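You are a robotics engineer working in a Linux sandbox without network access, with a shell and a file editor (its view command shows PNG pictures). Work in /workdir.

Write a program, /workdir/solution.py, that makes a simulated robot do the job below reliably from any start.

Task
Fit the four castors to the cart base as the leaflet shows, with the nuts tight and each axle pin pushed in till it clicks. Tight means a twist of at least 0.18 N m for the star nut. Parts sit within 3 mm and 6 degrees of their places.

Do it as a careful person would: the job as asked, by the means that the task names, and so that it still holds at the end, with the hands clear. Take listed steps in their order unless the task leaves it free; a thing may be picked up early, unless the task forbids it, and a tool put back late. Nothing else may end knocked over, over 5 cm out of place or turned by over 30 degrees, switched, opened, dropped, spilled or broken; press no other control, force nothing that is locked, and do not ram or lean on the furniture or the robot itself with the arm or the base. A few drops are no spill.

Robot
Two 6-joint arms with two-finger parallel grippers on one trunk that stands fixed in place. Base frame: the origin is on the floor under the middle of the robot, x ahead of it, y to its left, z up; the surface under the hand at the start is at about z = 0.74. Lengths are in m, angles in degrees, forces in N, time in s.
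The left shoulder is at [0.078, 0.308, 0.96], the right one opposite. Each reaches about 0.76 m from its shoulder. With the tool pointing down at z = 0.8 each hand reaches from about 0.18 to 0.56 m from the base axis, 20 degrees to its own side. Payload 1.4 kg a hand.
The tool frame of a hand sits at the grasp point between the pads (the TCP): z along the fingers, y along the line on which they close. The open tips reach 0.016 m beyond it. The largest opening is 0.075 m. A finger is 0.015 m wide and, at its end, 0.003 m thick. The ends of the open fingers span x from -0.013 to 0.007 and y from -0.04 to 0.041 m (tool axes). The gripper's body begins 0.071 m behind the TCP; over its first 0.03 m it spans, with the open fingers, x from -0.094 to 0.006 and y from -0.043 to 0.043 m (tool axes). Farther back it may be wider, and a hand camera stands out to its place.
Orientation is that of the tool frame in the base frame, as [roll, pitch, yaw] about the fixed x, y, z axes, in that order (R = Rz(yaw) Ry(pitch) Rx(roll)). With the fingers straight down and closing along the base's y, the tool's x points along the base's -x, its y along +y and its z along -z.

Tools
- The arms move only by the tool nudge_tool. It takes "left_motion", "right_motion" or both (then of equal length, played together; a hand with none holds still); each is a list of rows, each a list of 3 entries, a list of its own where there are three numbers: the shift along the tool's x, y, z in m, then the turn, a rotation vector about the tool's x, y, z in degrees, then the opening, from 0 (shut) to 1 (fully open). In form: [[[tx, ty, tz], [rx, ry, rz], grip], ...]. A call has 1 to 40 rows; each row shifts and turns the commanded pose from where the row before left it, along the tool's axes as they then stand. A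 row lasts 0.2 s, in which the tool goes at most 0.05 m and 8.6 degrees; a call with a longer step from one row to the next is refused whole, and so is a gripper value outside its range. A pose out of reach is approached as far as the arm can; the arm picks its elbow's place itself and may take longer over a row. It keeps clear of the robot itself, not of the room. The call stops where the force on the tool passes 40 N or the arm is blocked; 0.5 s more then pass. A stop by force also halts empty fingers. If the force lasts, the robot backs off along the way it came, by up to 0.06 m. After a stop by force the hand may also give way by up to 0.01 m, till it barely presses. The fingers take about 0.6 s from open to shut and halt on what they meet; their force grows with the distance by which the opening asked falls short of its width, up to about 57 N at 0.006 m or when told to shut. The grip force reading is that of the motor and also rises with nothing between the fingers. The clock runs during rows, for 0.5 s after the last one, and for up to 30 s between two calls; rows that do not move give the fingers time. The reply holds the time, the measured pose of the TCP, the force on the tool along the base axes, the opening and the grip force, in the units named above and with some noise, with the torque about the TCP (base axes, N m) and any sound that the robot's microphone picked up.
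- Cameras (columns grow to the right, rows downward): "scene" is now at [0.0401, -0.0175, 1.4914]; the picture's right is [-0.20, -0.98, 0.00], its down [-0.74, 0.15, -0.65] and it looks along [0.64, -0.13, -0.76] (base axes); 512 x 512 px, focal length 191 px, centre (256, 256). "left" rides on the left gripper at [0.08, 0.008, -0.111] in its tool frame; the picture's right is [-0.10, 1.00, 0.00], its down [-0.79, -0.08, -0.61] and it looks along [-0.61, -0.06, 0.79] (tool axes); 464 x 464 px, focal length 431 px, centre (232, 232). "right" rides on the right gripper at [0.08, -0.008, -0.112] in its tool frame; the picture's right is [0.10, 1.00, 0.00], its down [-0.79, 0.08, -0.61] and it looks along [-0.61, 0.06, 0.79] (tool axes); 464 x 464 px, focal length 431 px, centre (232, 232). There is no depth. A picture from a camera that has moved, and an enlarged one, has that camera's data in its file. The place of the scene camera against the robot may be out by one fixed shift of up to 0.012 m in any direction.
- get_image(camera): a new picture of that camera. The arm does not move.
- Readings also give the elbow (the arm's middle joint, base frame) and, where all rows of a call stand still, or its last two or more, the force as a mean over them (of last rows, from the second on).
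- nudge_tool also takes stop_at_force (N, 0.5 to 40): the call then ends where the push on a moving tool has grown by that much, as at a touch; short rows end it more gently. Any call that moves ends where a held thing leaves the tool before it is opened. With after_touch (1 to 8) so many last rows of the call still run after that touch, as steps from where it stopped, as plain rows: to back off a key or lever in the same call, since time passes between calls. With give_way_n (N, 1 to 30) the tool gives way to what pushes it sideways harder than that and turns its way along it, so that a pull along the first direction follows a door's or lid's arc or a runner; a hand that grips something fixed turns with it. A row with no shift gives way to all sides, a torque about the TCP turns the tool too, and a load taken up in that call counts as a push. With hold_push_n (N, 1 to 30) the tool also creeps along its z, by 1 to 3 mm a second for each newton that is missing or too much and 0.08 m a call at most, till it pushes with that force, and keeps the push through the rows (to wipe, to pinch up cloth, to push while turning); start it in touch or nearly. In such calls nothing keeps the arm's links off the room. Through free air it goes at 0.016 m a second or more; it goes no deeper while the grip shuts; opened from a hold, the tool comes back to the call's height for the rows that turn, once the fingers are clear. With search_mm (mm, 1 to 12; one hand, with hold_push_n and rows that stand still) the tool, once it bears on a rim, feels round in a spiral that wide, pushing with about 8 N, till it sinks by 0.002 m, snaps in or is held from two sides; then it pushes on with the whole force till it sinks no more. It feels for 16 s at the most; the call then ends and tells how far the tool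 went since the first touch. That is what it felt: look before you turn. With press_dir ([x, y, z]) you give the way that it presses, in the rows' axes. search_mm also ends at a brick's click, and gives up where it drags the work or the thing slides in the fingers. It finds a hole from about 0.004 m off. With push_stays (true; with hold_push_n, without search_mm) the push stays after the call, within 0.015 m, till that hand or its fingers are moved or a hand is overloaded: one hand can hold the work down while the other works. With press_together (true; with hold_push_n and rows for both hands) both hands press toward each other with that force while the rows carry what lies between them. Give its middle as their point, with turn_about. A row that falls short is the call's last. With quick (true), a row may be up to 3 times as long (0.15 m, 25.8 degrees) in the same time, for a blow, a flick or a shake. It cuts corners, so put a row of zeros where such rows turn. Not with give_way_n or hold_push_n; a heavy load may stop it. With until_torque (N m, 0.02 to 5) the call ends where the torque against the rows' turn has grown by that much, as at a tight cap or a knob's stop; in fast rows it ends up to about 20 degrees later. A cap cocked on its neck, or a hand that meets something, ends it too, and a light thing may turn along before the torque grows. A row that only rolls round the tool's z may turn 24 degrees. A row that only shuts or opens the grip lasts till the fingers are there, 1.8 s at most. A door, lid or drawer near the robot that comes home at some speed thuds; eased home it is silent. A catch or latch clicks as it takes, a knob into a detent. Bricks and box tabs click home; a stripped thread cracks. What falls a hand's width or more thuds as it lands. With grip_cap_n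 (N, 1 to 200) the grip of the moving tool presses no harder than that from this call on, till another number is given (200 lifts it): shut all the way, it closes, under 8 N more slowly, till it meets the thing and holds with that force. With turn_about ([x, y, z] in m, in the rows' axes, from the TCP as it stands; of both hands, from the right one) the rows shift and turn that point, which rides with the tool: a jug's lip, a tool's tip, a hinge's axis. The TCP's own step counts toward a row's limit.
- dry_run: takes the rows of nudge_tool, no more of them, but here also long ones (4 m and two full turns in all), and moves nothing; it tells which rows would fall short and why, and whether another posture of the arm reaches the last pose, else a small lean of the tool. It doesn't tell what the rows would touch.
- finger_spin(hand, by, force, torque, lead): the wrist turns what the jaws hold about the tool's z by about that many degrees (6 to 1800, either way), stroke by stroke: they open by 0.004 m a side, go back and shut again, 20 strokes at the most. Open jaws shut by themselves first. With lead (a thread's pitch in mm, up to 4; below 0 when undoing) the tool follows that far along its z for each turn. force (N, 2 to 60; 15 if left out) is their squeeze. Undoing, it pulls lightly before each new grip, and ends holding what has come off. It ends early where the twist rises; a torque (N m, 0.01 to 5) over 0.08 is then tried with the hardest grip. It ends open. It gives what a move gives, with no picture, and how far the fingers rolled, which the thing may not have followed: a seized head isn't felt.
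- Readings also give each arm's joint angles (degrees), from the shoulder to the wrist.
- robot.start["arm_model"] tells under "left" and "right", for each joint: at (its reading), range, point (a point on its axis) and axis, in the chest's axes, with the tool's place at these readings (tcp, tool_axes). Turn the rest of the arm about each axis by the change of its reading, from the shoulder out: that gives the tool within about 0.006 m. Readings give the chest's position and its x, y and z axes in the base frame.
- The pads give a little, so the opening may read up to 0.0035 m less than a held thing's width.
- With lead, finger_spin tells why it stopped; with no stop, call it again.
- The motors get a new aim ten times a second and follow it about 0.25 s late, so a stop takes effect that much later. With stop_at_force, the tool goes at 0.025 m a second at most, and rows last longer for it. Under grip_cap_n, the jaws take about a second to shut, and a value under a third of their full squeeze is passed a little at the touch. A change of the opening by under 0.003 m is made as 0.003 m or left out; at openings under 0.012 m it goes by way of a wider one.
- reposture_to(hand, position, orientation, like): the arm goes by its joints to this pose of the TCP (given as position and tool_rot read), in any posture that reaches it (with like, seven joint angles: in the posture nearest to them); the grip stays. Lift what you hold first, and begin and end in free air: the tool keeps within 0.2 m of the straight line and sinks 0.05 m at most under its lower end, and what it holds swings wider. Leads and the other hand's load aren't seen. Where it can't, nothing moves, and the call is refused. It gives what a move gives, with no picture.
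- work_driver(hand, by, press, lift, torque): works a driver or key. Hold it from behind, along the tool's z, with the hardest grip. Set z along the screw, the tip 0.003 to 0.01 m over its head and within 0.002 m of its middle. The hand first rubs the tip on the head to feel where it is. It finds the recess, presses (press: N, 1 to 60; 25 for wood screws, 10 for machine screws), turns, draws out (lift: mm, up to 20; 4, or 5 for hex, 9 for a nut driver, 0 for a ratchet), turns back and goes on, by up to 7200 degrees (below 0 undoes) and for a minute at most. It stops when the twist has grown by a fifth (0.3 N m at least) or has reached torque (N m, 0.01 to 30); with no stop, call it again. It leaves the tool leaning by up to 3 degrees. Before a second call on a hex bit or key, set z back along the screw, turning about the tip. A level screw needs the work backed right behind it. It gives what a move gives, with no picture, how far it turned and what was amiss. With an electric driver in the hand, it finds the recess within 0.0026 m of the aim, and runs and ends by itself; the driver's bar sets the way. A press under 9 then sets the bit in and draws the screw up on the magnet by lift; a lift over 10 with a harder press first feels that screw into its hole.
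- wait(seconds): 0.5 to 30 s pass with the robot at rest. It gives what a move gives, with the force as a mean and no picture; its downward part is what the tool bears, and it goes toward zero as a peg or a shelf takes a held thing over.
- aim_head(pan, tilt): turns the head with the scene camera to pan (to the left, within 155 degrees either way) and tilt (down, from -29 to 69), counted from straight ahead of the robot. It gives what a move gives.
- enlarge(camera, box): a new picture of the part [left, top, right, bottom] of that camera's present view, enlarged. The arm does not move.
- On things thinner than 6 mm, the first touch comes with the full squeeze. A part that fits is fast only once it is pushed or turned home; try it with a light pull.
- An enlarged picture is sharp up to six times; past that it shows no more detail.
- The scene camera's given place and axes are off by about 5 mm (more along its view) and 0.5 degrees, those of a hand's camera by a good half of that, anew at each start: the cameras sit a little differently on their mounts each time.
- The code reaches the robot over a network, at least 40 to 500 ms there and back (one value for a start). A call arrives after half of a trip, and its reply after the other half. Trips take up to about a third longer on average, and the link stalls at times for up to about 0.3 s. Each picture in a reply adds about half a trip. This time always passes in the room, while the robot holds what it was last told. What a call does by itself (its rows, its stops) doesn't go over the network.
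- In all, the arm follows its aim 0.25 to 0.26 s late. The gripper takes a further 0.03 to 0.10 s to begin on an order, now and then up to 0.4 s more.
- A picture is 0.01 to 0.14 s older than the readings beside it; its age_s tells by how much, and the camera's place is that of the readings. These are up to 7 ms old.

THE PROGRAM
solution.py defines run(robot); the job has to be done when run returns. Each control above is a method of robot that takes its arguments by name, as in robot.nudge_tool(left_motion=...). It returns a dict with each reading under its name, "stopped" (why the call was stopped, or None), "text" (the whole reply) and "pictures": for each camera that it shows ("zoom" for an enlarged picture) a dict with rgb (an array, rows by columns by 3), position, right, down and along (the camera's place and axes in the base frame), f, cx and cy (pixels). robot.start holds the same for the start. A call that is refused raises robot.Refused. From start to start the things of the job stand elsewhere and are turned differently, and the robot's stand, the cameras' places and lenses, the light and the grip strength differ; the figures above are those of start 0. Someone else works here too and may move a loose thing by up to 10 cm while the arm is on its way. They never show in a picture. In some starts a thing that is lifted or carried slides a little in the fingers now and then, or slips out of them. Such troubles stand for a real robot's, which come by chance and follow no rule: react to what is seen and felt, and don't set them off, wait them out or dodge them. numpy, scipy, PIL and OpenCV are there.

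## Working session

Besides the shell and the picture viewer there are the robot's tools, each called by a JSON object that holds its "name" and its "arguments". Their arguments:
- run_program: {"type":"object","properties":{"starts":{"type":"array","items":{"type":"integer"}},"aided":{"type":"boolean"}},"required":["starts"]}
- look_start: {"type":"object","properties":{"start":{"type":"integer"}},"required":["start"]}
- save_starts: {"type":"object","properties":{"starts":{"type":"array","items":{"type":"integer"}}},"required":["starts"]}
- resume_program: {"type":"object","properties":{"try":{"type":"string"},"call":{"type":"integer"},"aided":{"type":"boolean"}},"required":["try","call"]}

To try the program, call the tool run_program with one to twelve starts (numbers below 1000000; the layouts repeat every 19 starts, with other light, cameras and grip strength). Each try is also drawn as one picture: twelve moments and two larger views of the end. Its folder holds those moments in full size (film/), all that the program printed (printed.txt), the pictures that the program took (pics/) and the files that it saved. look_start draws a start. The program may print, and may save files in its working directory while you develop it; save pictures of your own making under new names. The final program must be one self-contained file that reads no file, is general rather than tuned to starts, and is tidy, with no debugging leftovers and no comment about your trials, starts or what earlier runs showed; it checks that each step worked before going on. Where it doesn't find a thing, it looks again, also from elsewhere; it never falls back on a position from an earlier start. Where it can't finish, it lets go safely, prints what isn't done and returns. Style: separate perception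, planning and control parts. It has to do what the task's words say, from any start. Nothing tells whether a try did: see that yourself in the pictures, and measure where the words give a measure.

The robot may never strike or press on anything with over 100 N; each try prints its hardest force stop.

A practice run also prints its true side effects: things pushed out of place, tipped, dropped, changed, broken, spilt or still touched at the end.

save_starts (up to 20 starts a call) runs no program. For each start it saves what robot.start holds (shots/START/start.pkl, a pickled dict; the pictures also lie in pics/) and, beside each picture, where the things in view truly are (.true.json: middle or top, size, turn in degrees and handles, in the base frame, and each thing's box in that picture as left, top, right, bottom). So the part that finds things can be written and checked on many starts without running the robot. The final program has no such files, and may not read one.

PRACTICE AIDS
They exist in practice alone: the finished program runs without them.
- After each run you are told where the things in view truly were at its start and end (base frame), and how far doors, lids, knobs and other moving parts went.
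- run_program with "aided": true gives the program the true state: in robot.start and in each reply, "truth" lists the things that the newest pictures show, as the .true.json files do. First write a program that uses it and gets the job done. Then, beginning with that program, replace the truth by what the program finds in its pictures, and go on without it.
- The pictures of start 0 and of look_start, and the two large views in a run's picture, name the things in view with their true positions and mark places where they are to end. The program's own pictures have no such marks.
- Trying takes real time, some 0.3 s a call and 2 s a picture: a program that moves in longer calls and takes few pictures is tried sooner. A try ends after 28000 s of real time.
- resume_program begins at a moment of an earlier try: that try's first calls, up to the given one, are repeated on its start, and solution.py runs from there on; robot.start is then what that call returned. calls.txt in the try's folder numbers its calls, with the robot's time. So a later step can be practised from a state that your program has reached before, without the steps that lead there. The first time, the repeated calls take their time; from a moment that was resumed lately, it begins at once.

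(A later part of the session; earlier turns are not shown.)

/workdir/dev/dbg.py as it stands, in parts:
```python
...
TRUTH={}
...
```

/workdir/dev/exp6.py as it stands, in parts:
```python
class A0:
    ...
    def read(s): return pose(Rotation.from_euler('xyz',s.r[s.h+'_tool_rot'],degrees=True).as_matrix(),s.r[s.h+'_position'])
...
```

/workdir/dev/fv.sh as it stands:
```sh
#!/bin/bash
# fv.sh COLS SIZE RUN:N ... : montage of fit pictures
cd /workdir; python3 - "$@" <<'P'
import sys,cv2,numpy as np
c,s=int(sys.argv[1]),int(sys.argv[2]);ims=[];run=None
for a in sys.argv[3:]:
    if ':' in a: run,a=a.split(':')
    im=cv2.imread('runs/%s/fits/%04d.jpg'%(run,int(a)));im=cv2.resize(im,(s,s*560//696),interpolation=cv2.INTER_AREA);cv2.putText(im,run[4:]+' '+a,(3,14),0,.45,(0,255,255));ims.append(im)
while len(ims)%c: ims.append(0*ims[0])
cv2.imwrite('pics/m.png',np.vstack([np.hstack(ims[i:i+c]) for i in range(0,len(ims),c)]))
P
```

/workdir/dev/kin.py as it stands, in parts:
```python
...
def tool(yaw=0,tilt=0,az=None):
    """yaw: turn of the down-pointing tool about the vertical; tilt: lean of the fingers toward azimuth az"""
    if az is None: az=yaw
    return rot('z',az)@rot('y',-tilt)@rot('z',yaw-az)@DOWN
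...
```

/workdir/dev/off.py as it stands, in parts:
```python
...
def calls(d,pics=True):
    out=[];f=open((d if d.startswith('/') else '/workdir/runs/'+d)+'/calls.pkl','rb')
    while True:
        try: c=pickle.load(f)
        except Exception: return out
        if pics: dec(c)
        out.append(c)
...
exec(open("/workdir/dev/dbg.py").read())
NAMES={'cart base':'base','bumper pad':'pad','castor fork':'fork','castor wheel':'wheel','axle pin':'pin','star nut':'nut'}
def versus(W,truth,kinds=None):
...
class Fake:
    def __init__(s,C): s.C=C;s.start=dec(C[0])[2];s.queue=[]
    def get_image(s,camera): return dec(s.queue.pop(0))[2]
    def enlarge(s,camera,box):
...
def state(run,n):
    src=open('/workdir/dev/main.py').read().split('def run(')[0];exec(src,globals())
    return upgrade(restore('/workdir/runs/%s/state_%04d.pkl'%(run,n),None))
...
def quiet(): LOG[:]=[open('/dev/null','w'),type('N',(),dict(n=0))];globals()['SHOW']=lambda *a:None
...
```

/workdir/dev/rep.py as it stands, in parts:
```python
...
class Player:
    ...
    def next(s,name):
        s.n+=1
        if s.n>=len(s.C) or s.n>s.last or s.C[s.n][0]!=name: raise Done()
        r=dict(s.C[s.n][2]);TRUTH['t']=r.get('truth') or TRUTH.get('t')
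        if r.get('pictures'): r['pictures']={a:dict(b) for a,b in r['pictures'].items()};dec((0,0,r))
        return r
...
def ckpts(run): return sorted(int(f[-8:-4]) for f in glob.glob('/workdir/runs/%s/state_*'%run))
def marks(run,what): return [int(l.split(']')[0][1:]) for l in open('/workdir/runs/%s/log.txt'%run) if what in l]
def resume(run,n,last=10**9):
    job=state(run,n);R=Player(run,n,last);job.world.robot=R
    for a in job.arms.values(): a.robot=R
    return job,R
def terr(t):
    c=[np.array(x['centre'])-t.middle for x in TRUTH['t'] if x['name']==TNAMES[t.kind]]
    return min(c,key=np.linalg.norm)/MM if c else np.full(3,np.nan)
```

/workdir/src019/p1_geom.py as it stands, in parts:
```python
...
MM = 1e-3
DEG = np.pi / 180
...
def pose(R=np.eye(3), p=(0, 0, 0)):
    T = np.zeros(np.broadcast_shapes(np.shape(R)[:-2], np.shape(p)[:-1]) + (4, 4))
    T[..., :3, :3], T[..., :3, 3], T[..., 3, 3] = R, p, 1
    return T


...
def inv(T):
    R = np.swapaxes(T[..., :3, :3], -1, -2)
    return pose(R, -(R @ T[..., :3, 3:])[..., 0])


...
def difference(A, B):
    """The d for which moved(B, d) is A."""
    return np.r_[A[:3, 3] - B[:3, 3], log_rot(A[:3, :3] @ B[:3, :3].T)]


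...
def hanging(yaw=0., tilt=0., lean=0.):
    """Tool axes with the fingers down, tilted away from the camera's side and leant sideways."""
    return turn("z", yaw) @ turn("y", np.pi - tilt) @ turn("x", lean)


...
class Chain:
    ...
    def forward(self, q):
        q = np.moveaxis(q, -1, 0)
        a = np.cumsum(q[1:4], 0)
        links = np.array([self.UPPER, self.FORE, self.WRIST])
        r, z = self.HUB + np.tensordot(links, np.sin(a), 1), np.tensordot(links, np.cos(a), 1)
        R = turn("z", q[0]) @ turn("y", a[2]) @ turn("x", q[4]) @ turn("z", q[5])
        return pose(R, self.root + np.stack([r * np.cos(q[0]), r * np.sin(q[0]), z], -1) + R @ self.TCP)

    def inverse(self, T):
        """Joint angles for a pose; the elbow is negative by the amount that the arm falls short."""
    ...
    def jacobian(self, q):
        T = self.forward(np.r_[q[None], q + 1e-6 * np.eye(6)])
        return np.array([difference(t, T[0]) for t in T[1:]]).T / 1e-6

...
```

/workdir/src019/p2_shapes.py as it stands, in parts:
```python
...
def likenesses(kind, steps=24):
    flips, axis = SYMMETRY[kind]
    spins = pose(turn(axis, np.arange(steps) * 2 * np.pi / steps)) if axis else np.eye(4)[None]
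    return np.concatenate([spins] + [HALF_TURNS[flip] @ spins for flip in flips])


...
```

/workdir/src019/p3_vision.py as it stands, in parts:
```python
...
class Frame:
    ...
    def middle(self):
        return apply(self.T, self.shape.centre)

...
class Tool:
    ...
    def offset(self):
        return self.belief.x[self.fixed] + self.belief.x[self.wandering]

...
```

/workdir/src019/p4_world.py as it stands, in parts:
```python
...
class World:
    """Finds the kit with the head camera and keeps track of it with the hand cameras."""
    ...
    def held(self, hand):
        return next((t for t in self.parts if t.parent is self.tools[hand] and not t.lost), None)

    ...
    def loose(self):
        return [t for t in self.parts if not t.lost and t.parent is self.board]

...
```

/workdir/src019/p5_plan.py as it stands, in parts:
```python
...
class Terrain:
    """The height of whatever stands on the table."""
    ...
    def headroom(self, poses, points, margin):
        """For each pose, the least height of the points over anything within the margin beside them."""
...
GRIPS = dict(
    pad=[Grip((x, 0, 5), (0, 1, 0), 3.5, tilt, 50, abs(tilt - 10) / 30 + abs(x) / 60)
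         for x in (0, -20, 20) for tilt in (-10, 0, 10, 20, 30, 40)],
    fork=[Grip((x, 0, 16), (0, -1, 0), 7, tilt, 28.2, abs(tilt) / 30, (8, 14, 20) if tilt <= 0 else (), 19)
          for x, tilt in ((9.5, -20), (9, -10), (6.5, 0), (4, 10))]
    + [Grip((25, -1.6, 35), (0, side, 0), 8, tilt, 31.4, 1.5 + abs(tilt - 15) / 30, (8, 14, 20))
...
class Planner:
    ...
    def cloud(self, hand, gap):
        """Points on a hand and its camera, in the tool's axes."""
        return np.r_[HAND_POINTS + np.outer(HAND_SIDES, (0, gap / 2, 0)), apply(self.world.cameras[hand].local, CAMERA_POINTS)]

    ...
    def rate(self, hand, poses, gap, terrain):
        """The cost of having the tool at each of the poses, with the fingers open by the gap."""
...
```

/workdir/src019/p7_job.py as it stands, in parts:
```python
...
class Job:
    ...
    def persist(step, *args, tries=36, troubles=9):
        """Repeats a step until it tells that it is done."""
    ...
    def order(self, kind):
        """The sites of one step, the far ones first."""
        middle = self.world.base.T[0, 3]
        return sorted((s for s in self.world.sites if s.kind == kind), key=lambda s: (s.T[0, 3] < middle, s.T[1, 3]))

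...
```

```bash
cd /workdir && dev/fv.sh 3 420 019_start19:101 243 019_start21:231 248 265 276 2>&1 | tail -1; ls runs/019_start21/fits | awk -F. '$1>225 && $1<280' | tr '\n' ' '; cat > /tmp/t.py <<'EOF'
exec(open('/workdir/dev/off.py').read());exec(open('/workdir/dev/rep.py').read())
for s in (21,4,5,8,18,6,17,3,10):
    run='019_start%d'%s;n=marks(run,'===== nut')[0];J=state(run,n);W=J.world;P=J.planner;tool=W.tools['right']
    nut=max([p for p in W.parts if p.kind=='nut'],key=lambda p:p.T[0,3]);g=GRIPS['nut'][-1]
    T=nut.T@likenesses('nut',72)@g.T;q=tool.chain.inverse(T)-tool.offset;k=q[:,2].argmax()
    print(s,'r %.3f'%np.linalg.norm((nut.middle-tool.chain.root)[:2]),'z',nut.middle[2].round(4),'off',tool.offset/DEG,'elbow true %.1f read %.1f'%((q[k,2]+tool.offset[2])/DEG,q[k,2]/DEG),'head %.1f'%(Terrain(W,[nut]).headroom(T[k],P.cloud('right',g.opening),.0015)/MM), 'best %.1f'%P.rate('right',T,g.opening,Terrain(W,[nut])).min())
EOF
python3 /tmp/t.py
```

```text
0232.jpg 0234.jpg 0237.jpg 0242.jpg 0248.jpg 0251.jpg 0262.jpg 0265.jpg 0270.jpg 0276.jpg 0278.jpg 21 r 0.703 z 0.7472 off [ 1.15 -2.    2.3  -5.9  -0.1   0.53] elbow true -1.8 read -4.1 head 3.0 best inf
4 r 0.685 z 0.7487 off [ 1.86 -2.66  4.03 -4.18 -0.35  2.48] elbow true 26.5 read 22.5 head -232.3 best inf
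5 r 0.704 z 0.7478 off [ 1.4  -1.26  1.16 -2.97  2.15 -1.87] elbow true -2.1 read -3.3 head 4.3 best inf
8 r 0.681 z 0.7472 off [-0.53 -0.13  0.72  0.74  1.11 -0.44] elbow true 30.5 read 29.8 head 4.5 best 0.5
18 r 0.674 z 0.7473 off [-1.55  0.36 -0.18  2.59 -1.35 -2.77] elbow true 36.3 read 36.5 head -6.7 best 0.3
6 r 0.673 z 0.7474 off [-0.72  0.43 -0.74  3.42 -1.41 -2.04] elbow true 36.4 read 37.1 head 3.9 best 0.2
17 r 0.671 z 0.7475 off [ 0.43 -0.52  0.87 -0.39  0.24  2.46] elbow true 37.8 read 37.0 head 4.4 best 0.2
3 r 0.643 z 0.7554 off [ 1.71 -1.06  1.16 -3.18  0.79 -1.6 ] elbow true 54.1 read 52.9 head 4.5 best 0.0
10 r 0.642 z 0.7483 off [-0.64  0.34 -0.32  1.2   0.42 -0.48] elbow true 32.0 read 32.3 head 4.8 best 0.4
```

```bash
cd /workdir && cat > /tmp/t.py <<'EOF'
exec(open('/workdir/dev/off.py').read());exec(open('/workdir/dev/rep.py').read())
np.set_printoptions(precision=1)
for s in (21,4,5,8,18,6,17,3,10,19):
    run='019_start%d'%s;C=calls(run,False);o=[]
    for n in [ckpts(run)[k] for k in (1,3,5,7)]:
        J=state(run,n);W=J.world
        TRUTH['t']=next(C[k][2]['truth'] for k in range(n,0,-1) if any(t['name']=='cart base' for t in C[k][2].get('truth') or []))
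        h=next(C[k][1]['camera'] for k in range(n,0,-1) if C[k][0]=='get_image' and C[k][1]['camera']!='scene')
        t=W.tools[h];t.q=t.seen_at;d=difference(t.T,t.chain.forward(t.q));e=terr(W.base)
        o.append('%s e%s tcp%s p%.1f'%(h[0],e.round(),(d[:3]/MM+e).round(),d[4]/DEG))
    print(s,re.sub(r'\. +|\.(?=\])',' ',' | '.join(o)) if (re:=__import__('re')) else 0)
EOF
python3 /tmp/t.py
```

```text
21 l e[-14 -8 -1 ] tcp[-0 1 0 ] p-2.2 | l e[-12 -5 -1 ] tcp[-0 -1 -1 ] p-2.0 | l e[-13 -8 0 ] tcp[ 2 -2 1 ] p-2.7 | r e[-14 -8 1 ] tcp[-2 11 5 ] p-4.4
4 r e[ 1 -9 -2 ] tcp[1 5 1 ] p-2.2 | r e[  2 -11 -3 ] tcp[ 0 5 -0 ] p-2.5 | r e[  1 -14 -2 ] tcp[3 6 0 ] p-2.9 | r e[  1 -14 -2 ] tcp[5 6 4 ] p-2.7
5 r e[-10 2 -2 ] tcp[0 8 2 ] p-3.9 | r e[-8 2 -2 ] tcp[1 9 2 ] p-3.6 | r e[-7 1 -0 ] tcp[2 5 2 ] p-3.8 | r e[-7 -0 0 ] tcp[2 5 3 ] p-3.4
8 r e[ 2 10 -1 ] tcp[-1 -3 -1 ] p1.1 | r e[2 6 0 ] tcp[ 0 -4 -1 ] p0.8 | r e[3 7 0 ] tcp[-1 -4 -1 ] p0.8 | r e[4 7 0 ] tcp[-1 -3 -2 ] p1.3
18 l e[ 1 6 -1 ] tcp[-3 -0 -2 ] p-0.3 | r e[ 3 7 -1 ] tcp[-1 -7 -4 ] p2.7 | r e[ 3 7 -1 ] tcp[ 0 -6 -3 ] p2.4 | r e[ 5 8 -0 ] tcp[-3 -7 -4 ] p3.2
6 r e[11 4 -2 ] tcp[-1 -4 -2 ] p3.4 | r e[11 1 -2 ] tcp[-2 -4 -2 ] p4.4 | r e[13 3 -2 ] tcp[-0 -4 -1 ] p3.4 | r e[13 3 -1 ] tcp[-1 -4 -3 ] p4.0
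17 r e[ 1 -2 -1 ] tcp[-3 -2 -1 ] p0.4 | r e[ 2 -3 -1 ] tcp[-2 -2 -1 ] p-0.1 | r e[ 3 -4 -1 ] tcp[-3 -1 -1 ] p0.8 | r e[ 4 -3 -1 ] tcp[ 1 1 -0 ] p0.2
3 r e[-5 -7 -1 ] tcp[1 4 2 ] p-3.0 | r e[-5 -7 -1 ] tcp[2 5 2 ] p-2.7 | r e[-5 -5 1 ] tcp[1 7 1 ] p-2.6 | r e[-5 -6 1 ] tcp[3 3 2 ] p-2.9
10 l e[-6 -4 -1 ] tcp[ 1 -3 -0 ] p-1.7 | r e[-1 4 -0 ] tcp[-1 -6 -1 ] p0.9 | r e[-0 5 -1 ] tcp[-1 -6 -4 ] p0.7 | r e[-1 5 -0 ] tcp[-4 -4 -3 ] p1.0
19 r e[ 6 -7 -0 ] tcp[1 1 1 ] p0.1 | r e[ 6 -7 -1 ] tcp[0 1 1 ] p0.4 | r e[ 6 -4 -0 ] tcp[2 2 1 ] p-0.3 | r e[ 6 -7 1 ] tcp[ 2 -0 1 ] p0.2
```

```bash
cd /workdir && cat dev/errmodel.py | head -5; cat > /tmp/t.py <<'EOF'
exec(open('/workdir/dev/off.py').read());exec(open('/workdir/dev/rep.py').read())
np.set_printoptions(precision=1);quiet()
look0=World.look
def look(W,hand,gap,sought=None):
    s=look0(W,hand,gap,sought);p=W.held(hand) or J.chosen;t=W.tools[hand];d=difference(t.T,t.chain.forward(t.q));e=terr(p)
    print(' ',R.n,hand[0],'held' if W.held(hand) else 'loose','r %.2f tilt %.0f sc %.2f'%(np.linalg.norm((t.T[:3,3]-t.chain.root)[:2]),np.arccos(-t.T[2,2])/DEG,s.get(p,-1)),'e',e,'tcp',d[:3]/MM+e,'rot',d[3:]/DEG)
    return s
World.look=look
for s in (4,8,18,6):
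    run='019_start%d'%s;n=marks(run,'===== nut')[0];J,R=resume(run,n,n+18);site=J.order('nut')[0];print('==',s)
    J.chosen=max([p for p in J.world.loose() if p.kind=='nut'],key=lambda p:p.T[0,3])
    try: J.persist(J.advance,site)
    except Done: pass
EOF
python3 /tmp/t.py;  dev/fv.sh 3 420 019_start19:101 243 019_start21:232 248 265 276
```

```text
import sys; sys.path.insert(0,'/workdir/dev')
from tools import *
views=pickle.load(open('/tmp/views.pkl','rb'))
out=pickle.load(open('/tmp/fit3.pkl','rb'))
def readT(r,h): return TT(Rot.from_euler('xyz',r[h+'_tool_rot'],degrees=True).as_matrix(),r[h+'_position'])
== 4
  292 r loose r 0.68 tilt 51 sc 0.62 e [-381.8 -156.4    8.4] tcp [-377.5 -139.2   18.9] rot [ 1.4 -2.3 -0. ]
  297 r loose r 0.68 tilt 50 sc 0.53 e [-384.8 -158.5    8.9] tcp [-381.4 -140.7   19.9] rot [ 1.6 -1.8  0. ]
  303 r held r 0.68 tilt 49 sc 0.46 e [-388.1 -155.7    0.7] tcp [-385.1 -137.7    9.1] rot [ 1.6 -1.5  0. ]
== 8
  418 r loose r 0.68 tilt 50 sc 0.76 e [-317.5 -105.1    9.7] tcp [-323.5 -114.6    3.1] rot [-0.9  1.5 -1.1]
  423 r loose r 0.67 tilt 50 sc 0.65 e [-316.9 -105.2    9.7] tcp [-323.5 -115.5    3.6] rot [-0.6  1.6 -1.3]
  429 r held r 0.67 tilt 50 sc 0.53 e [-312.6 -104.6   -6.7] tcp [-319.9 -114.9  -13.9] rot [-0.6  1.8 -1.3]
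  432 r held r 0.49 tilt 49 sc 0.66 e [ -79.6 -356.3  -86.7] tcp [ -83.2 -367.5  -93.1] rot [-1.8  1.  -0.8]
== 18
  359 r loose r 0.67 tilt 51 sc 0.78 e [-223.3 -105.5    9.7] tcp [-231.  -123.9   -0. ] rot [-1.4  2.3  1. ]
  364 r loose r 0.67 tilt 51 sc 0.64 e [-223.8 -105.9    9.8] tcp [-231.  -123.9    1. ] rot [-1.1  2.1  0.9]
  370 r held r 0.66 tilt 50 sc 0.51 e [-226.1 -106.1  -11.3] tcp [-233.3 -124.1  -19.4] rot [-1.1  2.1  0.9]
  373 r held r 0.48 tilt 48 sc 0.62 e [-165.3 -250.5  -89.4] tcp [-169.2 -269.5  -99.4] rot [-3.2  3.1  0.6]
== 6
  340 r loose r 0.66 tilt 49 sc 0.60 e [-262.5   22.8    9.6] tcp [-275.    19.    -3.5] rot [0.1 3.9 1.4]
  345 r loose r 0.67 tilt 50 sc 0.55 e [-261.7   22.9    9.5] tcp [-274.9   19.6   -3.2] rot [0.4 4.  1.3]
  351 r held r 0.66 tilt 49 sc 0.65 e [-263.2   19.6   -4.3] tcp [-277.3   16.4  -18.5] rot [0.5 4.2 1.2]
  354 r held r 0.44 tilt 50 sc 0.64 e [  -4.7 -326.7  -52.8] tcp [ -14.1 -336.9  -64. ] rot [-2.4  3.2  1.2]
```

View /workdir/pics/m.png

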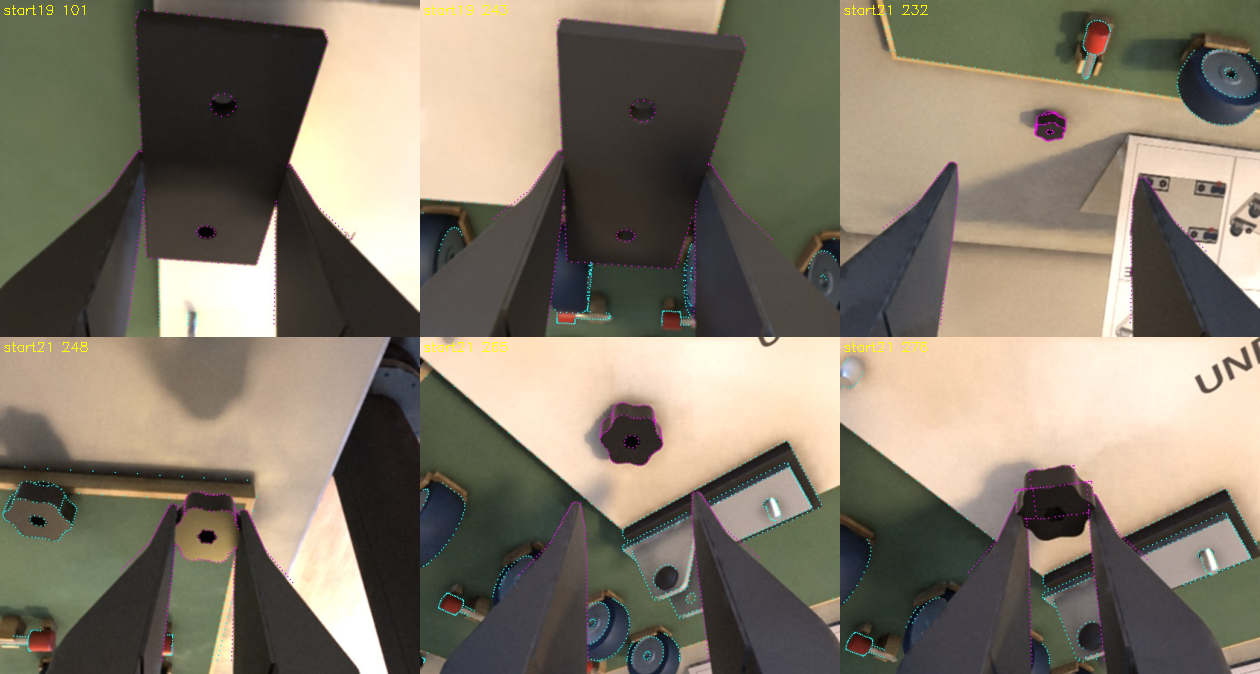

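```bash
cd /workdir && cat > /tmp/t.py <<'EOF'
exec(open('/workdir/dev/off.py').read());exec(open('/workdir/dev/rep.py').read())
np.set_printoptions(precision=1);quiet()
for s in (21,4,5,8,18,6,17):
    run='019_start%d'%s;n=marks(run,'===== nut')[0];C=calls(run,False)
    TRUTH['t']=next(C[k][2]['truth'] for k in range(n,0,-1) if any(t['name']=='cart base' for t in C[k][2].get('truth') or []))
    J=state(run,n);W=J.world;P=J.planner;tool=W.tools['right'];B=W.belief;o=[]
    for it in range(3):
        nut=max([p for p in W.parts if p.kind=='nut'],key=lambda p:p.T[0,3]);g=GRIPS['nut'][-1]
        T=nut.T@likenesses('nut',72)@g.T;q=tool.chain.inverse(T)-tool.offset;k=q[:,2].argmax()
        o.append('e%s r %.3f elbow %.0f'%(terr(W.base).round(),np.linalg.norm((nut.middle-tool.chain.root)[:2]),q[k,2]/DEG))
        for t in W.tools.values():
            for r,tilt in ((.35,0),(.55,20)):
                Jq=t.chain.jacobian(t.chain.inverse(pose(hanging(0,tilt*DEG),t.chain.root+(r,0,-.16))))[:3]
                H=np.zeros((3,len(B.x)));H[:,t.fixed]=Jq;K=B.P@H.T@np.linalg.inv(H@B.P@H.T+np.eye(3)*.005**2);B.x-=K@H@B.x;B.P-=K@H@B.P
    print(s,' | '.join(o),tool.offset/DEG,'sd board',np.sqrt(np.diag(B.P)[W.board.index[:3]])/MM)
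EOF
python3 /tmp/t.py
```

```text
21 e[-11.  -5.  -1.] r 0.703 elbow -4 | e[-10.  -3.  -0.] r 0.700 elbow -4 | e[-9. -2. -0.] r 0.699 elbow -4 [ 0.9 -2.7  3.5 -6.2 -0.1  0.4] sd board [0.8 1.3 0.8]
4 e[  5. -11.  -3.] r 0.685 elbow 22 | e[ 6. -9. -3.] r 0.684 elbow 23 | e[ 6. -7. -3.] r 0.683 elbow 23 [ 1.3 -3.3  5.5 -4.7 -0.2  2.2] sd board [0.9 1.  0.8]
5 e[-6.  1. -3.] r 0.704 elbow -3 | e[-6.  2. -2.] r 0.703 elbow -3 | e[-5.  3. -2.] r 0.702 elbow -3 [ 1.3 -1.6  2.  -3.3  2.2 -1.9] sd board [0.9 1.1 0.8]
8 e[2. 5. 0.] r 0.681 elbow 30 | e[1. 3. 0.] r 0.682 elbow 29 | e[1. 3. 0.] r 0.683 elbow 29 [-0.3  0.5 -0.6  1.2  1.1 -0.4] sd board [0.9 1.1 0.8]
18 e[ 3.  7. -1.] r 0.674 elbow 36 | e[ 2.  5. -1.] r 0.676 elbow 36 | e[ 1.  4. -1.] r 0.677 elbow 35 [-1.2  1.2 -1.6  3.  -1.4 -2.6] sd board [0.8 1.1 0.7]
6 e[12.  1. -2.] r 0.673 elbow 37 | e[11.  1. -2.] r 0.675 elbow 37 | e[10.  1. -2.] r 0.676 elbow 36 [-0.8  1.  -1.7  3.7 -1.4 -2.2] sd board [0.9 1.  0.8]
17 e[ 3. -3. -1.] r 0.671 elbow 37 | e[ 3. -2. -1.] r 0.671 elbow 37 | e[ 2. -2. -1.] r 0.671 elbow 37 [ 0.3 -0.5  1.  -0.5  0.3  2.4] sd board [0.9 1.1 0.8]
```

```bash
cd /workdir && ls && wc -l src/*.py && cat src/p1_geom.py src/p2_shapes.py
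```

```text
__pycache__
build.sh
dev
mont.py
pics
runs
shots
solution.py
src
src018
src019
src_c3
start0
surv
   143 src/p1_geom.py
   252 src/p2_shapes.py
   337 src/p3_vision.py
   400 src/p4_world.py
   413 src/p5_plan.py
   142 src/p6_arm.py
   443 src/p7_job.py
  2130 total
"""Fits four castors to a cart base: pads, forks, star nuts, wheels and axle pins."""
from collections import Counter
from copy import copy
from itertools import combinations, product

import cv2
import numpy as np
from scipy.spatial import ConvexHull
from scipy.spatial.transform import Rotation

MM = 1e-3
DEG = np.pi / 180
HANDS = ("left", "right")


# ---------------------------------------------------------------- geometry

def turn(axis, angle):
    """Rotation matrix about a coordinate axis; the angle may be an array."""
    c, s = np.cos(angle), np.sin(angle)
    i = "xyz".index(axis)
    j, k = (i + 1) % 3, (i + 2) % 3
    R = np.zeros(np.shape(angle) + (3, 3))
    R[..., i, i] = 1
    R[..., j, j] = R[..., k, k] = c
    R[..., k, j], R[..., j, k] = s, -s
    return R


def pose(R=np.eye(3), p=(0, 0, 0)):
    T = np.zeros(np.broadcast_shapes(np.shape(R)[:-2], np.shape(p)[:-1]) + (4, 4))
    T[..., :3, :3], T[..., :3, 3], T[..., 3, 3] = R, p, 1
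    return T


def shift(x=0., y=0., z=0.):
    return pose(p=(x, y, z))


def inv(T):
    R = np.swapaxes(T[..., :3, :3], -1, -2)
    return pose(R, -(R @ T[..., :3, 3:])[..., 0])


def apply(T, P):
    return np.asarray(P) @ np.swapaxes(T[..., :3, :3], -1, -2) + T[..., None, :3, 3] \
        if np.ndim(P) > 1 else T[..., :3, :3] @ np.asarray(P) + T[..., :3, 3]


def exp_rot(v):
    return Rotation.from_rotvec(v).as_matrix()


def log_rot(R):
    return Rotation.from_matrix(R).as_rotvec()


def moved(T, d):
    """T shifted by d[:3] and turned about its own origin by d[3:], both in the outer axes."""
    return pose(exp_rot(d[3:]) @ T[:3, :3], T[:3, 3] + d[:3])


def difference(A, B):
    """The d for which moved(B, d) is A."""
    return np.r_[A[:3, 3] - B[:3, 3], log_rot(A[:3, :3] @ B[:3, :3].T)]


def line(start, end):
    """Eight even steps from one pose to another."""
    return np.array([moved(start, s * difference(end, start)) for s in np.linspace(.125, 1, 8)])


def wrap(angle, period=2 * np.pi):
    return (angle + period / 2) % period - period / 2


def heading(v):
    return np.arctan2(v[..., 1], v[..., 0])


def hanging(yaw=0., tilt=0., lean=0.):
    """Tool axes with the fingers down, tilted away from the camera's side and leant sideways."""
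    return turn("z", yaw) @ turn("y", np.pi - tilt) @ turn("x", lean)


# ---------------------------------------------------------------- kinematics

class Chain:
    """One arm. Joints: azimuth, shoulder, elbow (0 is straight), wrist pitch, lean and roll."""
    HUB, UPPER, FORE, WRIST = .02, .264, .25225, .074
    TCP = np.array([.044, 0, .1663])
    LOW = np.array([-100, -80, 0, -74.2, -88, -118]) * DEG
    HIGH = np.array([100, 110, 161, 101.8, 88, 118]) * DEG

    def __init__(self, start, hand):
        points = np.array(start["arm_model"][hand]["point"]) + np.round(start["chest position"], 3)
        self.root = np.array([points[0, 0], points[0, 1], points[1, 2]])

    def forward(self, q):
        q = np.moveaxis(q, -1, 0)
        a = np.cumsum(q[1:4], 0)
        links = np.array([self.UPPER, self.FORE, self.WRIST])
        r, z = self.HUB + np.tensordot(links, np.sin(a), 1), np.tensordot(links, np.cos(a), 1)
        R = turn("z", q[0]) @ turn("y", a[2]) @ turn("x", q[4]) @ turn("z", q[5])
        return pose(R, self.root + np.stack([r * np.cos(q[0]), r * np.sin(q[0]), z], -1) + R @ self.TCP)

    def inverse(self, T):
        """Joint angles for a pose; the elbow is negative by the amount that the arm falls short."""
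        R = T[..., :3, :3]
        W = T[..., :3, 3] - R @ self.TCP - self.root
        azimuth = heading(W)
        M = turn("z", -azimuth) @ R
        pitch = np.arctan2(M[..., 0, 2], M[..., 2, 2]) % (2 * np.pi)
        r = np.hypot(W[..., 0], W[..., 1]) - self.HUB - self.WRIST * np.sin(pitch)
        z = W[..., 2] - self.WRIST * np.cos(pitch)
        c = (r * r + z * z - self.UPPER ** 2 - self.FORE ** 2) / (2 * self.UPPER * self.FORE)
        elbow = np.arccos(np.clip(c, -1, 1))
        shoulder = np.arctan2(r, z) - np.arctan2(self.FORE * np.sin(elbow), self.UPPER + self.FORE * np.cos(elbow))
        return np.stack([azimuth, shoulder, elbow - np.maximum(c - 1, 0), pitch - shoulder - elbow,
                         np.arcsin(np.clip(-M[..., 1, 2], -1, 1)), np.arctan2(M[..., 1, 0], M[..., 1, 1])], -1)

    def jacobian(self, q):
        T = self.forward(np.r_[q[None], q + 1e-6 * np.eye(6)])
        return np.array([difference(t, T[0]) for t in T[1:]]).T / 1e-6

    def slack(self, q):
        """Distance to the nearest joint limit; the elbow counts as straight well before it is."""
        room = np.minimum(q - self.LOW, self.HIGH - q)
        room[..., 2] -= 14 * DEG
        return room.min(-1)

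    def between(self, A, B, s):
        """Poses on the way from A to B: the wrist swings round the root, the height changes evenly."""
        ends = []
        for T in (A, B):
            q = self.inverse(T)
            W = T[:3, 3] - T[:3, :3] @ self.TCP - self.root
            ends.append([q[0], q[1:4].sum(), q[4], q[5], np.hypot(*W[:2]), T[2, 3]])
        azimuth, pitch, lean, roll, r, z = (np.outer(1 - s, ends[0]) + np.outer(s, ends[1])).T
        R = turn("z", azimuth) @ turn("y", pitch) @ turn("x", lean) @ turn("z", roll)
        p = self.root + np.stack([r * np.cos(azimuth), r * np.sin(azimuth), z], -1) + R @ self.TCP
        p[:, 2] = z
        return pose(R, p)


# ---------------------------------------------------------------- models of the kit (drawn in mm)

ANY, DARK, RED, BLUE, GLOSSY = range(5)   # how a surface stands out from what lies behind it


def block(xs, ys, zs):
    return np.array([(x, y, z) for x in xs for y in ys for z in zs], float)


def lathe(profile, axis=2, centre=(0, 0, 0), sides=24):
    """Corners of a turned body; the profile lists (radius, place along the axis)."""
    a = np.arange(sides) * 2 * np.pi / sides
    rings = [np.c_[r * np.cos(a), r * np.sin(a), np.full(sides, h)] for r, h in profile]
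    return np.roll(np.concatenate(rings), axis + 1, 1) + centre


class Solid:
    def __init__(self, corners):
        self.hull = ConvexHull(np.asarray(corners, float) * MM)
        self.corners = self.hull.points[self.hull.vertices]
        self.planes = np.unique(self.hull.equations.round(7), axis=0)
        self.centre = (self.corners.min(0) + self.corners.max(0)) / 2
        self.radius = np.linalg.norm(self.corners - self.centre, axis=1).max()

    def depth(self, P):
        return -(P @ self.planes[:, :3].T + self.planes[:, 3]).max(1)

    def hides(self, eye, P, margin):
        """Which sight lines from the eye to the points P pass through the solid, grown by the margin."""
        a = self.planes[:, :3] @ eye + self.planes[:, 3] - margin
        b = P @ self.planes[:, :3].T + self.planes[:, 3] - margin
        t = a / np.where(a == b, 1e-12, a - b)
        enter = np.where(a > 0, np.where(b >= 0, 2, t), 0).max(1)
        return enter < np.where((a <= 0) & (b > 0), t, 1).min(1)


class Shape:
    """Convex solids, with points on their edges: place, direction, both face normals, tone, crease weight."""

    def __init__(self):
        self.solids, self.rows, self.owner = [], [], []

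    def solid(self, corners, tone=ANY, step=2.5, crease=.5):
        solid = Solid(corners)
        hull, due = solid.hull, .5
        for i, face in enumerate(hull.simplices if tone is not None else []):
            for k, j in enumerate(hull.neighbors[i]):
                n, m = hull.equations[i, :3], hull.equations[j, :3]
                if j < i or n @ m > .99999:
                    continue
                a, b = hull.points[np.delete(face, k)]
                length = np.linalg.norm(b - a)
                count, due = divmod(due + length / (step * MM), 1)
                for s in (np.arange(count) + .5) / max(count, 1):
                    self.rows.append(np.r_[a + s * (b - a), (b - a) / length, n, m, tone, crease * (n @ m < .8)])
                    self.owner.append(len(self.solids))
        self.solids.append(solid)
        return self

    def ring(self, centre, radius, axis, facing=1, count=12, weight=1.):
        """The rim of a hole or of a patch of colour on a flat face."""
        normal = np.eye(3)[axis] * facing
        for spoke in lathe([(1, 0)], axis, sides=count):
            self.rows.append(np.r_[(centre + radius * spoke) * MM, np.cross(normal, spoke), normal, normal, ANY, weight])
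            self.owner.append(-1)
        return self

    def glossy_top(self):
        """Marks the rim of the top face, which is black from afar but may shine from near by."""
        for row in self.rows:
            row[12] = GLOSSY if max(row[8], row[11]) > .9 else row[12]
        return self

    def done(self, keep=None):
        rows, owner = np.reshape(self.rows, (-1, 14)), np.array(self.owner)
        for i, solid in enumerate(self.solids):
            free = (owner == i) | (owner < 0) | (solid.depth(rows[:, :3]) < -.05 * MM)
            rows, owner = rows[free], owner[free]
        self.rows = rows[keep(rows[:, :3] / MM)] if keep else rows
        corners = np.concatenate([s.corners for s in self.solids])
        self.corners = corners[ConvexHull(corners).vertices]
        self.centre = (corners.min(0) + corners.max(0)) / 2
        self.radius = np.linalg.norm(corners - self.centre, axis=1).max()
        return self

    def outline(self, eye):
        """Edge points that face the eye: place, direction, inward direction, tone and weight."""
        P, D, n, m = self.rows[:, :12].reshape(-1, 4, 3).transpose(1, 0, 2)
        front, other = ((eye - P) * n).sum(1) > 0, ((eye - P) * m).sum(1) > 0
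        rim = front != other
        weight = np.where(rim, 1, front * self.rows[:, 13])
        rows = np.c_[P, D, -n - m, self.rows[:, 12] * rim, weight][weight > 0]
        for solid in self.solids:
            rows = rows[~solid.hides(eye, rows[:, :3], -.15 * MM)]
        return rows


BOARD_HALF, BOARD_THICK = np.array([.1764, .4415]), .009
BASE_HALF, BASE_TOP = np.array([.102, .152]), .0255
STUD, PEG = np.array([78, 67]), np.array([78, 127])
STUD_TOP, PEG_TOP = 49, 37
PAD_THICK, PLATE_THICK = 8, 3.8
FORK_HOLES, AXLE = (-35, 25), np.array([25, 0, 35])
CHEEK, CATCH = 14.1, 17.3
PIN_HEAD, PIN_SHAFT = 13.3, 27.2
STEPS = ("pad", "fork", "nut", "wheel", "pin")


def bevelled(x, y, bottom, top, bevel):
    return np.r_[block((-x, x), (-y, y), (bottom + bevel, top - bevel)),
                 block((bevel - x, x - bevel), (bevel - y, y - bevel), (bottom, top))]


def board_shape():
    x, y = BOARD_HALF / MM
    return (Shape().solid(block((-x, x), (-y, y), (-9, -4)), step=10, crease=0)
            .solid(block((5.5 - x, x - 5.5), (5.5 - y, y - 5.5), (-.5, 0)), step=10, crease=1)
            .done(lambda P: np.abs(P[:, 2] + .3) > .25))


def base_shape():
    top = BASE_TOP / MM
    shape = Shape().solid(bevelled(*BASE_HALF / MM, 0, top, 1), step=6, crease=0)
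    for corner in block((1, -1), (1, -1), (0,)):
        for place, height, tip in ((STUD, STUD_TOP, 1.75), (PEG, PEG_TOP, 2.25)):
            shape.solid(lathe([(2.9, top), (2.9, height - 2), (tip, height)], 2, np.r_[place, 0] * corner, 16), step=2, crease=0)
    return shape.done()


def pad_shape():
    shape = Shape().solid(bevelled(52, 25, 0, PAD_THICK, .75), DARK, 3, 0)
    for x in (-30, 30):
        shape.ring((x, 0, PAD_THICK), 3.75, 2)
    return shape.done()


def fork_shape():
    shape = Shape().solid(block((-52, 52), (-18, 18), (0, PLATE_THICK)))
    cheek = [(25 + side * half, z) for side in (1, -1) for half, z in ((22.5, PLATE_THICK), (22.5, 5.5), (9.6, 43.9))]
    for side in (1, -1):
        shape.solid([(x, side * y, z) for x, z in cheek for y in (10.9, CHEEK)], step=3)
    shape.ring(AXLE + (0, CHEEK, 0), 3.1, 1, 1, 8).ring(AXLE + (0, -10.9, 0), 3.1, 1, 1, 8).ring(AXLE + (0, 10.9, 0), 3.1, 1, -1, 8)
    shape.solid(lathe([(6.8, -CHEEK), (6.8, -CATCH)], 1, AXLE, 16), DARK, crease=0)
    for x in (10.3, 39.6):
        shape.solid(block((x - 1.5, x + 1.5), (-11, 11), (PLATE_THICK, 10.3)), None)
    for x in FORK_HOLES:
        shape.ring((x, 0, PLATE_THICK), 3.3, 2)
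    return shape.done()


def nut_shape():
    shape = Shape().solid(lathe([(11.9, 6), (11.9, 16)]), DARK, 1.5, .3).solid(lathe([(8, 0), (8, 6)]), DARK, 2, 0)
    for lobe in lathe([(9.5, 0)], sides=6):
        shape.solid(lathe([(4.5, 6), (4.5, 16)], 2, lobe, 12), DARK, 1.5, .3)
    return shape.glossy_top().ring((0, 0, 16), 3.2, 2, 1, 10).ring((0, 0, 0), 3.2, 2, -1, 10).done()


def wheel_shape():
    shape = Shape().solid(lathe([(24.9, -10), (26.9, -6.9), (26.9, 6.9), (24.9, 10)], 1, sides=40), BLUE, 3, 0)
    for side in (1, -1):
        shape.ring((0, 10 * side, 0), 19, 1, side, 36).ring((0, 10 * side, 0), 3.8, 1, side, 10)
    return shape.done()


def pin_shape():
    return (Shape().solid(lathe([(7, -PIN_HEAD), (7, 0)], 0), RED, 1.5, 0)
            .solid(lathe([(2.93, 0), (2.93, 23.3), (1.5, PIN_SHAFT)], 0, sides=16), step=2, crease=0).done())


def cradle_shape():
    return Shape().solid(block((-22, 22), (-14, 14), (0, 8)), None).done()


def rest_shape():
    return (Shape().solid(block((-14, -8), (-9, 9), (0, 7)), None)
            .solid(block((11, 23), (-7, 7), (0, 11)), None)
            .solid(block((11, 23), (4, 7), (11, 15)), None).solid(block((11, 23), (-7, -4), (11, 15)), None).done())


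FINGER = np.array([   # z, x of the straight edge, x of the flared edge, inner face, outer face
    (16, 6.7, -3.85, 0, 2.7), (14, 6.6, -5.7, .2, 2.9), (6, 6.6, -14.9, .1, 4.7), (-7, 6, -26.3, .8, 7.3),
    (-24, 6.9, -41, 1.8, 12.8), (-38, 6.6, -60, 2, 21), (-48, 6.6, -96, 3, 28), (-71, 6.6, -98, 3, 28)])


def finger_shape(side):
    shape = Shape()
    for rows in (FINGER[:4], FINGER[3:6], FINGER[5:]):
        corners = [(x, side * y, z) for z, front, back, inner, outer in rows
                   for x, y in ((front, inner), (front, outer), (back, inner), (back, inner + 2))]
        shape.solid(corners, DARK, 1.5, 0)
    return shape.done(lambda P: P[:, 2] > -23)


SHAPES = dict(board=board_shape(), base=base_shape(), pad=pad_shape(), fork=fork_shape(), nut=nut_shape(),
              wheel=wheel_shape(), pin=pin_shape(), cradle=cradle_shape(), rest=rest_shape())

HALF_TURNS = {axis: pose(turn(axis, np.pi)) for axis in "xyz"}
SYMMETRY = dict(   # the half turns that leave a thing as it is, and the axis about which any turn serves as well
    board=("z", None), base=("z", None), pad=("z", None), fork=("", None), nut=("", "z"), wheel=("z", "y"), pin=("", "x"))


def likenesses(kind, steps=24):
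    flips, axis = SYMMETRY[kind]
    spins = pose(turn(axis, np.arange(steps) * 2 * np.pi / steps)) if axis else np.eye(4)[None]
    return np.concatenate([spins] + [HALF_TURNS[flip] @ spins for flip in flips])


def nearest_like(kind, goal, T):
    """Of the poses that serve as well as the goal, the one that is turned least from T."""
    flips, axis = SYMMETRY[kind]
    options = [goal] + [goal @ HALF_TURNS[flip] for flip in flips]
    if axis:
        j, k = ("xyz".index(axis) + np.array([1, 2])) % 3
        offsets = [inv(G) @ T for G in options]
        options = [G @ pose(turn(axis, np.arctan2(D[k, j] - D[j, k], D[j, j] + D[k, k]))) for G, D in zip(options, offsets)]
    return max(options, key=lambda G: np.trace(G[:3, :3].T @ T[:3, :3]))


class Site:
    """The place of one part on the base, or on the fork that has been fitted there."""

    def __init__(self, kind, corner, carrier, mm, yaw=0.):
        self.kind, self.corner, self.carrier = kind, corner, carrier
        self.part, self.done = None, False
        self.local = pose(turn("z", yaw * DEG), np.array(mm) * MM)

    @property
    def parent(self):
        return self.carrier.part if isinstance(self.carrier, Site) else self.carrier

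    @property
    def T(self):
        return (self.parent or self.carrier).T @ self.local

    def misfit(self, T):
        """Shift in the site's axes, and turn, by which a part at T is out of place."""
        D = inv(nearest_like(self.kind, self.T, T)) @ T
        return apply(inv(self.T), T[:3, 3]), np.linalg.norm(log_rot(D[:3, :3]))


def leaflet_sites(base):
    """All sites in the leaflet's order of steps. Cheeks face outward; a pin goes in opposite the catch."""
    sites, top = [], BASE_TOP / MM
    for corner in ((1, 1), (1, -1), (-1, 1), (-1, -1)):
        (x, y), side = STUD * corner, corner[1]
        fork = Site("fork", corner, base, (x, y - side * FORK_HOLES[0], top + PAD_THICK), 90 * side)
        sites += [Site("pad", corner, base, (x, side * (STUD[1] + PEG[1]) / 2, top), 90), fork,
                  Site("nut", corner, base, (x, y, top + PAD_THICK + PLATE_THICK)),
                  Site("wheel", corner, fork, AXLE), Site("pin", corner, fork, AXLE + (0, CHEEK, 0), -90)]
    return sorted(sites, key=lambda site: STEPS.index(site.kind))
```

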